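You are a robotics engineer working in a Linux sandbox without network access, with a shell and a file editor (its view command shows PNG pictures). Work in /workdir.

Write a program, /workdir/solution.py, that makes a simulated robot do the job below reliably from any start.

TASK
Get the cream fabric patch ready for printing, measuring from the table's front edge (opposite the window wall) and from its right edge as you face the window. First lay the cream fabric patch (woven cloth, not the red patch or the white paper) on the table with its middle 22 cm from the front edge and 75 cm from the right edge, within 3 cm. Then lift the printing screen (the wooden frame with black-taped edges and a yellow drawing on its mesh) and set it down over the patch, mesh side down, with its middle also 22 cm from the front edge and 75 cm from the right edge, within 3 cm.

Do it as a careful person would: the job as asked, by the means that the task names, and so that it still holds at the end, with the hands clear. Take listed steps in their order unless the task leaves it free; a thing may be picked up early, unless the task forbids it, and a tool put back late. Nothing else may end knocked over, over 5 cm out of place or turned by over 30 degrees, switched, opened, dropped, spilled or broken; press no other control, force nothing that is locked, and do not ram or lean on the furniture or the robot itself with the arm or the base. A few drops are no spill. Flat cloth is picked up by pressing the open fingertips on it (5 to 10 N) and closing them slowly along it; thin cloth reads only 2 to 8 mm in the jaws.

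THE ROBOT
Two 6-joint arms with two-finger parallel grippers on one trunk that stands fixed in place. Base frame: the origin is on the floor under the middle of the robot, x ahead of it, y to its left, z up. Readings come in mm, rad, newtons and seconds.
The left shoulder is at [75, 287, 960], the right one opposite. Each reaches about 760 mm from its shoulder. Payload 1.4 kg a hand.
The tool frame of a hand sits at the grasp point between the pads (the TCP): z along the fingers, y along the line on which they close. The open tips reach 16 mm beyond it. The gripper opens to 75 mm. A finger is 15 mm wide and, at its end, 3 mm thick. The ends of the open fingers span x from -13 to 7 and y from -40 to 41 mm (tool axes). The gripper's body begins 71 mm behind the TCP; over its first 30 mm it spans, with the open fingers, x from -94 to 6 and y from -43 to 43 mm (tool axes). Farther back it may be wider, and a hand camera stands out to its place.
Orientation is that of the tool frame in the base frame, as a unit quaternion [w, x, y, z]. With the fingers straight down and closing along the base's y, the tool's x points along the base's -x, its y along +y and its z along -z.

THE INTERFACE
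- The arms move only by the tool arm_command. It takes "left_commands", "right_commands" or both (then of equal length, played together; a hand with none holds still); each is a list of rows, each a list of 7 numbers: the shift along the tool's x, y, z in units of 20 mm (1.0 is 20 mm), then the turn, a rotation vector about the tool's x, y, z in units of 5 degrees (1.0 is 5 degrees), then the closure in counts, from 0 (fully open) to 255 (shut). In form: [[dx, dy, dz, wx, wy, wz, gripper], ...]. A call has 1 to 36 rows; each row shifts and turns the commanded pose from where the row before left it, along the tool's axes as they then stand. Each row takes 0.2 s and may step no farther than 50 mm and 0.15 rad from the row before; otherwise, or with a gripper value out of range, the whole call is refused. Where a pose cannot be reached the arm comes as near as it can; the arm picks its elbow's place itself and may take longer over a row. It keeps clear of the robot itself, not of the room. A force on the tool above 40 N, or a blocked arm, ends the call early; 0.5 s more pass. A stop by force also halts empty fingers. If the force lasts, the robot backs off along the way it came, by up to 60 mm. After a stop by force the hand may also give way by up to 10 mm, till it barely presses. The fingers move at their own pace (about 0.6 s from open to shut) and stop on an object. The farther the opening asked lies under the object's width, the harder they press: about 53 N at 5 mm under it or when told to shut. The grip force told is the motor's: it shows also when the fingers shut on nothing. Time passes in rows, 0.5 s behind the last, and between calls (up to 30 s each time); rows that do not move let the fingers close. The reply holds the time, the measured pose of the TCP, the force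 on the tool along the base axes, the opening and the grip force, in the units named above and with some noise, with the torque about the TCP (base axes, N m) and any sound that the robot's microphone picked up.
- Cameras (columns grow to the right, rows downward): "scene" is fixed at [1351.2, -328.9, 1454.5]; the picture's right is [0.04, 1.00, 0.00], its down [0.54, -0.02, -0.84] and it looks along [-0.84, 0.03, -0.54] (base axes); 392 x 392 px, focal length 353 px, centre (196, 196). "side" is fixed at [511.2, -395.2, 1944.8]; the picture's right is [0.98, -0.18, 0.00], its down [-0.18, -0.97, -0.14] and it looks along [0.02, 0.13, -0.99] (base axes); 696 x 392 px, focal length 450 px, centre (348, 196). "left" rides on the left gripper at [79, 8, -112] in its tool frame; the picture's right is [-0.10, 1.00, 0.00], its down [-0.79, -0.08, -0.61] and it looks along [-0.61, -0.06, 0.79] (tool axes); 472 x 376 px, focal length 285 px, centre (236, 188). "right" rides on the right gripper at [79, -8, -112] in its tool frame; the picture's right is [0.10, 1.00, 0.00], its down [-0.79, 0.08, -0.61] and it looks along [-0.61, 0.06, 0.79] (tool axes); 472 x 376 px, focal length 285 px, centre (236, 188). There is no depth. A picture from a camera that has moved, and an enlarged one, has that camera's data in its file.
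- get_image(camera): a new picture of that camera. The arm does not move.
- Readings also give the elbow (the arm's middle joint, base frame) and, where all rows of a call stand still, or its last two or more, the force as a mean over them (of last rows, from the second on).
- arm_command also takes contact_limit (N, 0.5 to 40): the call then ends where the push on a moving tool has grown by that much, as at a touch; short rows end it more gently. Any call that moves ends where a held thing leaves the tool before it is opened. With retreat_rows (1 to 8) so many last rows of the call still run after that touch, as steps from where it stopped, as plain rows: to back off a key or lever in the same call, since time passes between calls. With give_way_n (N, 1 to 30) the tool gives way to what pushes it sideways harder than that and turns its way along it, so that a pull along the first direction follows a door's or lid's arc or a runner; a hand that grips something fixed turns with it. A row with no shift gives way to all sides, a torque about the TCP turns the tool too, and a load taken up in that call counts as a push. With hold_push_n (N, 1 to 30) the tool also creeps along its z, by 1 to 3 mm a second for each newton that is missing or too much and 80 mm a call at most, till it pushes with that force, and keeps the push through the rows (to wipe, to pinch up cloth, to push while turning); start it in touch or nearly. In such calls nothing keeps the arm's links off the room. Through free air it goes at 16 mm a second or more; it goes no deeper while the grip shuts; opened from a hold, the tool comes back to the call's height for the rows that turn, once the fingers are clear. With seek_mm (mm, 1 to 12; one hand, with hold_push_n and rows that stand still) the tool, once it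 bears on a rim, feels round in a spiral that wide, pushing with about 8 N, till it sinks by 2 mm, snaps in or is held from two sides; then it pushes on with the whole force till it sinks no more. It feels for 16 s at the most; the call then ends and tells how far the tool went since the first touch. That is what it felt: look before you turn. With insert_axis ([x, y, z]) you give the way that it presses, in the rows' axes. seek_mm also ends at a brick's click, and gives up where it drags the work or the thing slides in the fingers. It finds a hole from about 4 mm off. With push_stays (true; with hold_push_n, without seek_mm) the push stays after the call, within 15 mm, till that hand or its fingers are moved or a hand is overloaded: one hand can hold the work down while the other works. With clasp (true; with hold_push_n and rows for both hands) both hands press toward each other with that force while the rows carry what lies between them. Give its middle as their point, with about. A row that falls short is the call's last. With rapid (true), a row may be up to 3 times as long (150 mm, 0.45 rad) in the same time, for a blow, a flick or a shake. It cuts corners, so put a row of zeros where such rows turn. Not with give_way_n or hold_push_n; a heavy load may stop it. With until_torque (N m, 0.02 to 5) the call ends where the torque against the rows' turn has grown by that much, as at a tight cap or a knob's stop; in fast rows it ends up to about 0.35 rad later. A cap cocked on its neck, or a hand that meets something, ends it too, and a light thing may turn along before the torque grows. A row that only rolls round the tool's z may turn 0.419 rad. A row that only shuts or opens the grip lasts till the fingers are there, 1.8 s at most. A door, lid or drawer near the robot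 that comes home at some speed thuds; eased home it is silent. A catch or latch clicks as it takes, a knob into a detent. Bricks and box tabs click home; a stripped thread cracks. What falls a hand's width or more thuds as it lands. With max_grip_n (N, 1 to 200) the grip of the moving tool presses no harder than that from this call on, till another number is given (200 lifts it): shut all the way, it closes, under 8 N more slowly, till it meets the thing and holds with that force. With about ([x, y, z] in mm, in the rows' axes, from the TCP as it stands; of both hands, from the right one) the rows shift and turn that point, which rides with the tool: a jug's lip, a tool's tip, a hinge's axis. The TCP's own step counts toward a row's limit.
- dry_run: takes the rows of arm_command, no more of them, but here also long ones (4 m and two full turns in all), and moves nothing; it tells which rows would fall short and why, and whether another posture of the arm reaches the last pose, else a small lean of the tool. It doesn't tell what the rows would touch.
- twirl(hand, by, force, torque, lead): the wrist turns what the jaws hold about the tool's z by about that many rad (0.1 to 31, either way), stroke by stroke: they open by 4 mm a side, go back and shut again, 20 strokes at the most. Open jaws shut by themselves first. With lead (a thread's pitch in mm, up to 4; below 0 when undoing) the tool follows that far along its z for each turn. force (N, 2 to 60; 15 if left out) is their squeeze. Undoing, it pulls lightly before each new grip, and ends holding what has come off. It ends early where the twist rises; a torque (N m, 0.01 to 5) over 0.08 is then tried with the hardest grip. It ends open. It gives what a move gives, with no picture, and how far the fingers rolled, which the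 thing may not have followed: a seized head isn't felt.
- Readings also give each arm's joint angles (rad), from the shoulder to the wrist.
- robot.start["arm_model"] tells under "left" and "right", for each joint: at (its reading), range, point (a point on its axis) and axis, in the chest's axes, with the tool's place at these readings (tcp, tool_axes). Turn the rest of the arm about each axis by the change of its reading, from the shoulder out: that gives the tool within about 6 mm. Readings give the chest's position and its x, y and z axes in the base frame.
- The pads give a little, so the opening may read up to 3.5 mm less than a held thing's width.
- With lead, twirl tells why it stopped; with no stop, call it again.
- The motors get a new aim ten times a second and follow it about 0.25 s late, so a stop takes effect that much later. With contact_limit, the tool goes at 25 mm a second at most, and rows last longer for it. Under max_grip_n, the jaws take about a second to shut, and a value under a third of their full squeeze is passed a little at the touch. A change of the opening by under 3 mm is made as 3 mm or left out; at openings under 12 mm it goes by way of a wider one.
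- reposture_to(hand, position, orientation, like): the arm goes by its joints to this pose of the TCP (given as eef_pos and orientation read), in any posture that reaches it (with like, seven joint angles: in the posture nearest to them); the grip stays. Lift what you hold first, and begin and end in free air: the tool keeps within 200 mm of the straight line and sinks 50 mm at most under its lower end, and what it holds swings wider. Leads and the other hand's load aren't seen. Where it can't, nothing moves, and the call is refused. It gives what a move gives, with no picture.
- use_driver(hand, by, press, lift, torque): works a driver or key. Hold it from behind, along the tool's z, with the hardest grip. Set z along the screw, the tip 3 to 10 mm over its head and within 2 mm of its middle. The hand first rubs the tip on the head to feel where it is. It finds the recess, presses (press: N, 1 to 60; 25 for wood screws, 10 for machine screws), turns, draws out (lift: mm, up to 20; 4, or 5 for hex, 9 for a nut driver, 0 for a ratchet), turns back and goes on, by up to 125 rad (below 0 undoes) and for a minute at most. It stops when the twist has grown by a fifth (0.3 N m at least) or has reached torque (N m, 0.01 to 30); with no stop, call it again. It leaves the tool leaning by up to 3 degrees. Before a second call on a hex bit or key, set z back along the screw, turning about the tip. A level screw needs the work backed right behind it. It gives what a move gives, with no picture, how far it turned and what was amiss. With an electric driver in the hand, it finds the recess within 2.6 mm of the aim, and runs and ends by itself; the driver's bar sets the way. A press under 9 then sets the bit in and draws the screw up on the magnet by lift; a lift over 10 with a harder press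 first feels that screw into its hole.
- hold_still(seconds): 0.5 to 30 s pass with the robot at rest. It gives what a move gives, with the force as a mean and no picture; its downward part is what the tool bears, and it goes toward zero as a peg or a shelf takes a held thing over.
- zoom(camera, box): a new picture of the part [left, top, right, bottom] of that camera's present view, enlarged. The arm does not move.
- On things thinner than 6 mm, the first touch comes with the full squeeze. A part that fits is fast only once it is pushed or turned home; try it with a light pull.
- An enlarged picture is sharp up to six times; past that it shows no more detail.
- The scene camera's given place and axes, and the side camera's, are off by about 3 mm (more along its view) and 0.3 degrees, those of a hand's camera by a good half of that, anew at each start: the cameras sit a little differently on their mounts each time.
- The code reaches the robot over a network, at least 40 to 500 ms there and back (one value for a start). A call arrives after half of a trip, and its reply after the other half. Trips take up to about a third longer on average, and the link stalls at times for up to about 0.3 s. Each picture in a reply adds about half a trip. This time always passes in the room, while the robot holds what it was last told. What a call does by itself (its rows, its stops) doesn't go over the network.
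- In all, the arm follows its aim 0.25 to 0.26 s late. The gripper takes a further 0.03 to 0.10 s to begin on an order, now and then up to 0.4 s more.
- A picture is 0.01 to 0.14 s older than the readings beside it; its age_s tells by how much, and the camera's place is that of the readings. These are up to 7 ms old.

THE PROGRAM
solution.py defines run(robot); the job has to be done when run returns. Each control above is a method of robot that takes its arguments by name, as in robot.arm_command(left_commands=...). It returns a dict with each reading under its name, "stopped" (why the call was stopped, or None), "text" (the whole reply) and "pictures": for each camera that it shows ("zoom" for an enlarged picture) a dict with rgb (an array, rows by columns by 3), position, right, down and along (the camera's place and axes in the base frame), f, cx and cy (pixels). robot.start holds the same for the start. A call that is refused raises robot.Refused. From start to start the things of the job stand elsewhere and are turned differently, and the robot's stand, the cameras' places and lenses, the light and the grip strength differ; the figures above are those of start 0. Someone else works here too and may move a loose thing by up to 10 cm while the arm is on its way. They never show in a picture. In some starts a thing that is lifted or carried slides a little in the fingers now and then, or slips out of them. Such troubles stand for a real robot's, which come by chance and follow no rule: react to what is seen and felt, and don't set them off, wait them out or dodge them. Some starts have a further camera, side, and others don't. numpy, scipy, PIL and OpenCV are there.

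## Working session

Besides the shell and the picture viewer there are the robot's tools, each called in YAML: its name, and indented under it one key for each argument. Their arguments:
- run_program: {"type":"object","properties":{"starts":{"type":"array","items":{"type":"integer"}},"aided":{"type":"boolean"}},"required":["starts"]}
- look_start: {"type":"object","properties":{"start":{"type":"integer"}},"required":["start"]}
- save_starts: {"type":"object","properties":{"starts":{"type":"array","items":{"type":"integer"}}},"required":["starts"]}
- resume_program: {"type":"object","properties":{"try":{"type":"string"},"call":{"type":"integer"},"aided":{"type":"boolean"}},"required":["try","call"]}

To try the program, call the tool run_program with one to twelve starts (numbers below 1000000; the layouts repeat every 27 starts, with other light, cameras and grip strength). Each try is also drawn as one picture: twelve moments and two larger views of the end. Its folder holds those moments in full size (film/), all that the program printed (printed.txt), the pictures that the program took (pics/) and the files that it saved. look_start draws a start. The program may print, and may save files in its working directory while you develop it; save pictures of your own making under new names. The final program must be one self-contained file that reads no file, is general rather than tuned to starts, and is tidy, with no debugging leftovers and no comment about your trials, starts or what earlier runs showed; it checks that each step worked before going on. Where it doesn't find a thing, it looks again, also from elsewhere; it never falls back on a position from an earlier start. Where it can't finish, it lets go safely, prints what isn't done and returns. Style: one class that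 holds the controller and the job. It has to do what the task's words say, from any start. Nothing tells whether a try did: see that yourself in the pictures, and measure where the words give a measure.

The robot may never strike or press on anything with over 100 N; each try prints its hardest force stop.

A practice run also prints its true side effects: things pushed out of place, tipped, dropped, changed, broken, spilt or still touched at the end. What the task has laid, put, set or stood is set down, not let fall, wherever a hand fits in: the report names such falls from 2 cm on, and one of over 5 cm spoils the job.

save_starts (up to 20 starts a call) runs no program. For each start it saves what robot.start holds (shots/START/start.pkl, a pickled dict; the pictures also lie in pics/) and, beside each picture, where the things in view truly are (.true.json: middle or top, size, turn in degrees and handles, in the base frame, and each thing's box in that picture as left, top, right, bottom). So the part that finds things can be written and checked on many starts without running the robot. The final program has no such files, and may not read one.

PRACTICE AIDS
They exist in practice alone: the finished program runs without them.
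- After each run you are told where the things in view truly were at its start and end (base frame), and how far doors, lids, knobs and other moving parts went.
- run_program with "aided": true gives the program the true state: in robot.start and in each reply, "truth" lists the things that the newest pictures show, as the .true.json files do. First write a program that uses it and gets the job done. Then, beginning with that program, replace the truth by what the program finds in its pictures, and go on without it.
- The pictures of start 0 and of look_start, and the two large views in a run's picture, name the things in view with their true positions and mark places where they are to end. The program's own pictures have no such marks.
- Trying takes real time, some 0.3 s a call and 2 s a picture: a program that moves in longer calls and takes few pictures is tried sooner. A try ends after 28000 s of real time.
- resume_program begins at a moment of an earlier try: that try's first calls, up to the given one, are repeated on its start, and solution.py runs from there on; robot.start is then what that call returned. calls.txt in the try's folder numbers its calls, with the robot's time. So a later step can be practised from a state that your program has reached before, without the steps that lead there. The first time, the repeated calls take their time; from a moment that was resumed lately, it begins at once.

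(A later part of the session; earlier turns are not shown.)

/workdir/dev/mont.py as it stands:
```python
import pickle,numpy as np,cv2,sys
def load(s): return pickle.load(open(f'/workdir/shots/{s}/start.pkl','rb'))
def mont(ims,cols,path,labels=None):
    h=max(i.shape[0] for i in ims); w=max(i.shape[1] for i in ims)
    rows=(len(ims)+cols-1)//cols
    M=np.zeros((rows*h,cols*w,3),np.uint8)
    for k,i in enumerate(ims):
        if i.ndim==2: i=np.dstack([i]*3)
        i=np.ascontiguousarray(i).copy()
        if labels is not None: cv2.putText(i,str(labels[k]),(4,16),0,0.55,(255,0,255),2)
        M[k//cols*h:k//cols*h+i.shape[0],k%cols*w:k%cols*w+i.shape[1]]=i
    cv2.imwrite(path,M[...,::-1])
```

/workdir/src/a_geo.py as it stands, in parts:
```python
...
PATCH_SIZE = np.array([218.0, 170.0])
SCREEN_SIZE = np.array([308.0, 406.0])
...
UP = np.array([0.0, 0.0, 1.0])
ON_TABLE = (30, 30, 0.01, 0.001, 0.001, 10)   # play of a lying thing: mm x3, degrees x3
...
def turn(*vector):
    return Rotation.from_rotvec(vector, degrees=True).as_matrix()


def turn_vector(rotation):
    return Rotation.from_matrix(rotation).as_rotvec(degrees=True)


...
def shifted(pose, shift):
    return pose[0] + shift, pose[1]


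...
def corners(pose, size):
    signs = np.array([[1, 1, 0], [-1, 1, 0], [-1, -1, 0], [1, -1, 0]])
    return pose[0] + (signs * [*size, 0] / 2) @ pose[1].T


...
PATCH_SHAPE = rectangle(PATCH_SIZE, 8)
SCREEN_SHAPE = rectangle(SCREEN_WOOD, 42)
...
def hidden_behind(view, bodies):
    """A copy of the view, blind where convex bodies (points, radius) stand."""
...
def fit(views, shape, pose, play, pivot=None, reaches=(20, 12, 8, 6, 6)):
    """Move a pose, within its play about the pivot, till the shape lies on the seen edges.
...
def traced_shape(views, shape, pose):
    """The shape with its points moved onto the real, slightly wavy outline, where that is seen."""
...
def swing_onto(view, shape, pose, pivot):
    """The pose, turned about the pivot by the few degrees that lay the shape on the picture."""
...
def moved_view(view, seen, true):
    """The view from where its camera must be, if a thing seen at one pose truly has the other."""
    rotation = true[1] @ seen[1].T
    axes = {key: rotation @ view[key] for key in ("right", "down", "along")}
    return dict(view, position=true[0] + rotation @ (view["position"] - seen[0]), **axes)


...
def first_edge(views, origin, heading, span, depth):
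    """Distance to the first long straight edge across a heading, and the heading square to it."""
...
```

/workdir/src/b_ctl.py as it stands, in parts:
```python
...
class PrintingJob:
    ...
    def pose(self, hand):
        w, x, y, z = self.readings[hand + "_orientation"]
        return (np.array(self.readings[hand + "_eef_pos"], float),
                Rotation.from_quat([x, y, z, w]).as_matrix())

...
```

```bash
cd /workdir && cat > dev/t12.py <<'E'
import sys,os,time,glob; sys.path.insert(0,'dev')
from mont import *
exec(open('src/a_geo.py').read())
np.set_printoptions(precision=1,suppress=True,linewidth=220)
def register(view,tcp,shape,pose):
    guess=swing_onto(view,shape,pose,tcp); return fit([view],shape,guess,(8,8,6,5,5,5),tcp)
def bodies(scr,pat): return [(np.vstack([corners(scr,SCREEN_SIZE),corners(shifted(scr,-18*UP),SCREEN_SIZE)]),12),(corners(pat,PATCH_SIZE),10)]
ims=[];lab=[]
for f in sorted(glob.glob('runs/011*/data.pkl')):
    D=pickle.load(open(f,'rb')); s=f.split('start')[1].split('/')[0]; T=D['T1']
    for k in('start','room','close'):
        for v in D[k]: v['pale']=v['pale'].astype(np.float32)
    t=T['work table']['centre']; x0=t[0]-665; y0=t[1]-766
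    V=D['room'][:1]
    scr,_=fit(V,SCREEN_SHAPE,(np.array(T['printing screen']['centre'])+9*UP,np.eye(3)),ON_TABLE); pat,_=fit(V,PATCH_SHAPE,(np.array(T['fabric patch']['centre']),turn(0,0,-3)),ON_TABLE)
    o=f'{s:7s}'; W=[]
    for h,shape,pose in(('left',PATCH_SHAPE,pat),('right',SCREEN_SHAPE,scr)):
        v,(tcp,R)=D['hands'][h]; seen,m=register(v,tcp,traced_shape(V,shape,pose),pose); E=pose[1]@seen[1].T
        o+=f' {h} m{m:.2f} {turn_vector(E)} {tcp+E@(seen[0]-tcp)-pose[0]}'; W.append(moved_view(v,seen,pose))
    v,(tcp,R)=D['hover']
    for VV in(D['close'][:1],D['close'][1:]):
        p2,_=fit(VV,SCREEN_SHAPE,scr,ON_TABLE)
        for sh in (SCREEN_SHAPE,traced_shape(VV,SCREEN_SHAPE,p2)):
            seen,m=register(v,tcp,sh,p2); E=p2[1]@seen[1].T; o+=f' | {m:.2f} {turn_vector(E)}'
    print(o)
    W=[hidden_behind(v,bodies(scr,pat)) for v in W+D['room']]
    org=np.array([min(scr[0][0],pat[0][0]),(scr[0][1]+pat[0][1])/2,850]); half=abs(scr[0][1]-pat[0][1])/2+350; o='    F'
    for v in W:
        F=first_edge([v],org,180,(-half,half),450); o+=' none' if F is None else f' {org[0]-F[0]-x0:4.0f}'
    o+='   R'; org=np.array([x0+220,scr[0][1],850])
    for v in W[1:]:
        F=first_edge([v],org,270,(-200,500),700); o+=' none' if F is None else f' {org[1]-F[0]-y0:4.0f}'
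    print(o)
    if s in('10','59','1008','43'): ims+=[D['hands']['left'][0]['rgb'],D['hands']['right'][0]['rgb'],D['hover'][0]['rgb']]; lab+=[s]*3
mont([cv2.resize(i,None,fx=.8,fy=.8,interpolation=cv2.INTER_AREA) for i in ims],3,'dev/v/a.png',lab)
E
python3 dev/t12.py
```

```text
1       left m0.98 [ 0.2 -0.8  3.5] [ 2.  -4.3 -1.4] right m0.40 [-2.4  4.1  3.2] [0.5 0.1 0.2] | 0.57 [-2.6  1.4  4.6] | 0.51 [-1.2  3.2  4.7] | 0.57 [-3.3  0.9  4.7] | 0.55 [-3.4  0.8  4.7]
    F   -8 none   -6   -6   R none   -9 none
10      left m0.96 [ 2.6 -3.2  1.3] [ 3.6 -0.8  0.2] right m0.23 [ 2.8 -0.9  3.3] [0.3 0.  0.2] | 0.60 [-1.4 -0.5 -1.6] | 0.60 [-1.4 -0.8 -1.5] | 0.62 [-2.4 -0.7 -1.5] | 0.62 [-2.4 -0.8 -1.4]
    F    1  -13   -1    3   R none    9 none
1008    left m0.63 [-1.4  1.6 -3.9] [ 1.  -2.8  1.2] right m0.20 [-0.4 -0.3  0.3] [0.4 0.  0.3] | 0.51 [ 0.   1.9 -1.8] | 0.51 [ 0.   3.2 -1.6] | 0.52 [-0.  -0.2 -2.8] | 0.52 [ 0.  -0.2 -2.6]
    F  -10  -10  -34    2   R none    0   -2
38      left m0.72 [-0.9 -2.1 -1.8] [-0.5  3.3 -1.4] right m0.51 [0.2 3.6 1.3] [-1.1 -0.6 -0.9] | 0.55 [-3.5  2.   2.9] | 0.55 [-3.8  1.8  2.7] | 0.57 [-1.5  4.9  2.9] | 0.49 [-2.2  4.9  4.1]
    F    4 none    6   -4   R none none none
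43      left m0.83 [-3.1 -3.   2.7] [-4.   4.3 -1.5] right m0.31 [0.1 1.7 2.2] [-0.2  0.4  0.1] | 0.58 [-3.3 -0.2  4. ] | 0.54 [-2.2  0.1  2.2] | 0.57 [-0.9  1.6  2.6] | 0.58 [-1.8  1.4  4.3]
    F    9    5    5   -3   R none   -8   -2
55      left m0.96 [-0.6 -1.4  3.4] [-10.4  -1.8   1.3] right m0.40 [-4.4 -0.3  2. ] [-3.1 -1.4  0.9] | 0.46 [-1.4 -5.7  3.4] | 0.46 [-2.6 -7.2  3.3] | 0.60 [-2.9  0.3  4.6] | 0.58 [-3.1 -0.2  4.2]
    F    8 none   10   -6   R none    1    7
56      left m0.59 [ 3.   0.5 -1. ] [0.1 0.1 0. ] right m0.31 [-0.2 -1.3  0.9] [0.1 0.  0.1] | 0.55 [-3.5 -4.2  4.7] | 0.55 [-3.4 -4.1  4.8] | 0.57 [-0.2 -0.6  5. ] | 0.57 [-0.3 -0.7  5. ]
    F    8   16    6   -0   R none   -3   -1
57      left m0.85 [-0.7 -0.7  2.4] [-10.8   4.    1.6] right m0.31 [ 4.6 -0.5  1.7] [0.4 0.  0.3] | 0.46 [ 0.5 -6.   2.1] | 0.51 [-2.4 -8.7  3.2] | 0.51 [-1.3 -1.1  1.4] | 0.49 [-1.5 -1.4  1.4]
    F   12   20   14    2   R none    7    7
59      left m0.96 [ 3.5  0.1 -0.2] [ 8.7 -0.2 -2.6] right m0.31 [1.5 1.7 3. ] [0.1 0.  0.1] | 0.37 [-0.1  1.2  3.2] | 0.52 [-0.3  2.8  1.6] | 0.49 [0.2 1.2 1.1] | 0.40 [-0.2 -0.1  2.6]
    F  -11    7  -11   -7   R none  -14   -2
700018  left m0.76 [-3.1 -1.4  2.5] [-0.4  1.5 -0.8] right m0.29 [0.8 2.8 3.3] [0.6 0.1 0.3] | 0.54 [-1.9  1.3  4.4] | 0.55 [-1.8  1.5  4.5] | 0.54 [-3.   0.7  4.3] | 0.57 [-2.8  1.   4.5]
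    F   -4   -4   -2   -2   R none none   -6
999019  left m1.00 [ 0.4 -7.6 -1. ] [5.  0.3 1.2] right m0.29 [5.  3.9 1.1] [0.4 0.  0.2] | 0.49 [1.9 2.9 2.1] | 0.48 [2.4 3.5 2.1] | 0.49 [-0.   1.2  2.4] | 0.49 [-0.2  1.   2.5]
    F   -7 none  -21   -1   R none    3   -3
```

View /workdir/dev/v/a.png

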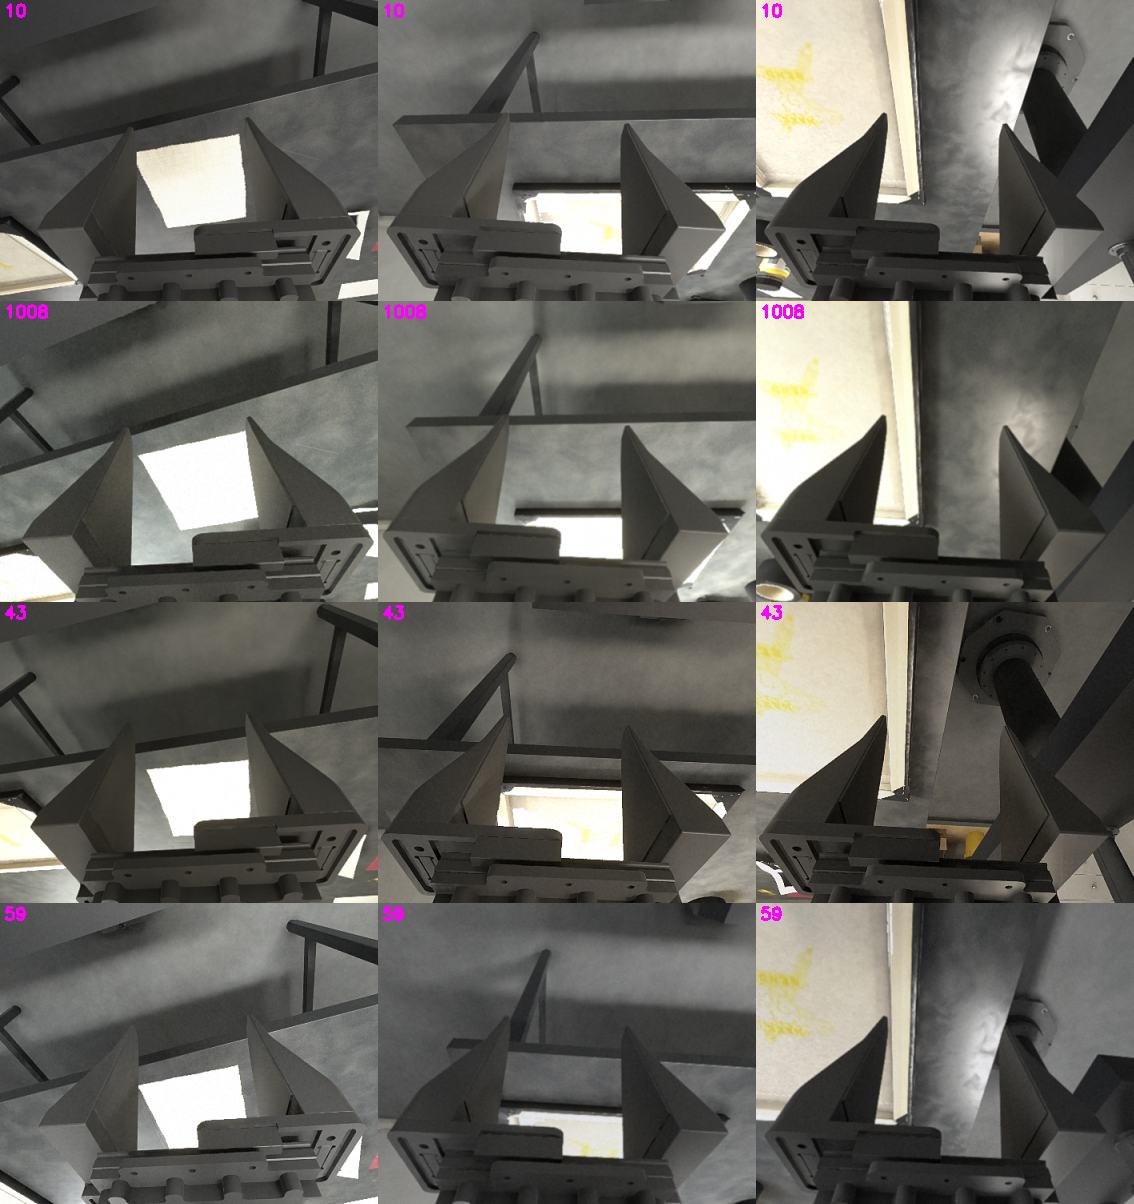

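```bash
cd /workdir && cat > dev/t13.py <<'E'
import sys,os,time,glob; sys.path.insert(0,'dev')
from mont import *
exec(open('src/a_geo.py').read())
np.set_printoptions(precision=1,suppress=True,linewidth=220)
ims=[]
for f in sorted(glob.glob('runs/011*/data.pkl')):
    D=pickle.load(open(f,'rb')); s=f.split('start')[1].split('/')[0]; T=D['T2']; o=f'{s:7s}'
    t=np.array(T['printing screen']['centre'])+9*UP
    for k in('room','close'):
        for v in D[k]:
            v['pale']=v['pale'].astype(np.float32)
            p,m=fit([v],SCREEN_SHAPE,(t,np.eye(3)),ON_TABLE); p2,m2=fit([v],SCREEN_SHAPE,p,(30,30,20,.001,.001,10)); p3,m3=fit([v],SCREEN_SHAPE,p,(10,10,3,2,3,4),t-[139,0,0])
            o+=f' | {m:.2f} {(p[0]-t)[:2]} dz{p2[0][2]-868:5.1f} {turn_vector(p3[1])[:2]}'
    print(o); ims+=[D['close'][0]['rgb']]
print(ims[0].shape)
mont([cv2.resize(i,None,fx=.6,fy=.6,interpolation=cv2.INTER_AREA) for i in ims[:6]],3,'dev/v/a.png')
E
python3 dev/t13.py
```

```text
1       | 0.77 [-5.1  3.2] dz 12.2 [-1.1  0.5] | 0.99 [-3.7 -1.4] dz  0.3 [-0.1  0.1] | 0.52 [-5.3  2.2] dz 10.7 [-0.7  0.4] | 1.00 [-3.7 -1.6] dz -1.5 [0.  0.2]
10      | 0.99 [-2.2 10.3] dz  3.3 [-0.3  0.2] | 0.98 [1.6 1.8] dz  5.0 [-0.  -1.1] | 0.98 [-2.5  9.4] dz  3.2 [-0.4  0.1] | 0.98 [1.8 1.9] dz  2.5 [ 0.1 -0.4]
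1008    | 0.98 [-5.1 -1. ] dz  5.9 [0.3 0.3] | 0.98 [0.6 1.1] dz  5.7 [-0.3 -1.1] | 0.98 [-5.5 -0.5] dz  5.0 [0.3 0.2] | 0.98 [0.9 1. ] dz  4.5 [-0.2 -0.8]
38      | 0.98 [4.2 0.4] dz -3.5 [ 0.1 -0.3] | 0.82 [-3.5 -1.9] dz  2.4 [-0.1 -0.6] | 0.98 [3.9 0.5] dz -4.3 [ 0.1 -0.2] | 0.91 [-3.6 -1.7] dz -0.9 [0.1 0.2]
43      | 0.98 [ 3. -2.] dz  2.3 [-0.5 -0.2] | 0.98 [-1.4  0.4] dz  4.0 [-0.3 -0.5] | 0.98 [ 2.9 -2.6] dz  1.5 [-0.3 -0.2] | 1.00 [-1.3  0.4] dz  1.4 [-0.1 -0.2]
55      | 0.98 [9.1 2.9] dz  0.9 [-0.1 -0.2] | 0.99 [-3.1  7.8] dz -5.1 [-0.2  0.7] | 0.98 [8.8 2.4] dz -1.7 [ 0.1 -0.3] | 0.99 [-3.6  7.8] dz -4.4 [-0.1  0.6]
56      | 0.98 [ 5.9 -0.3] dz  3.2 [-0.2 -0.3] | 0.98 [-1.8  0.8] dz  4.1 [ 0. -1.] | 1.00 [ 6.  -1.1] dz  1.2 [-0.  -0.1] | 0.99 [-1.6  0.7] dz  1.9 [-0.1 -0.3]
57      | 0.98 [9.8 4.5] dz -4.0 [ 0.3 -0.4] | 0.98 [0.8 9.3] dz -0.3 [0.2 0.1] | 0.98 [9.  4.8] dz -6.1 [ 0.2 -0.5] | 0.99 [0.7 9.2] dz -0.6 [0.3 0.1]
59      | 0.99 [-7.7 -2.8] dz  6.7 [-0.6  0.3] | 0.98 [-4.8  1. ] dz -0.1 [-0.   0.1] | 0.81 [-8.2 -0.9] dz  6.8 [-0.7  0.1] | 1.00 [-4.9  0.8] dz -0.7 [0.  0.1]
700018  | 0.98 [-4.   4.3] dz  3.3 [-0.1  0.3] | 0.98 [-2.1 -1.6] dz  3.6 [ 0.2 -0.2] | 0.98 [-4.2  4.3] dz  1.2 [0.  0.2] | 0.99 [-2.  -1.5] dz  1.7 [ 0.3 -0. ]
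999019  | 0.99 [-10.5   5.5] dz  4.3 [-0.3  0.4] | 0.98 [-1.6 -0.4] dz  3.7 [ 0.1 -0.9] | 0.98 [-10.9   4.8] dz  2.7 [-0.1  0.2] | 0.99 [-1.6 -0.2] dz  1.4 [-0.1 -0.2]
(392, 392, 3)
```

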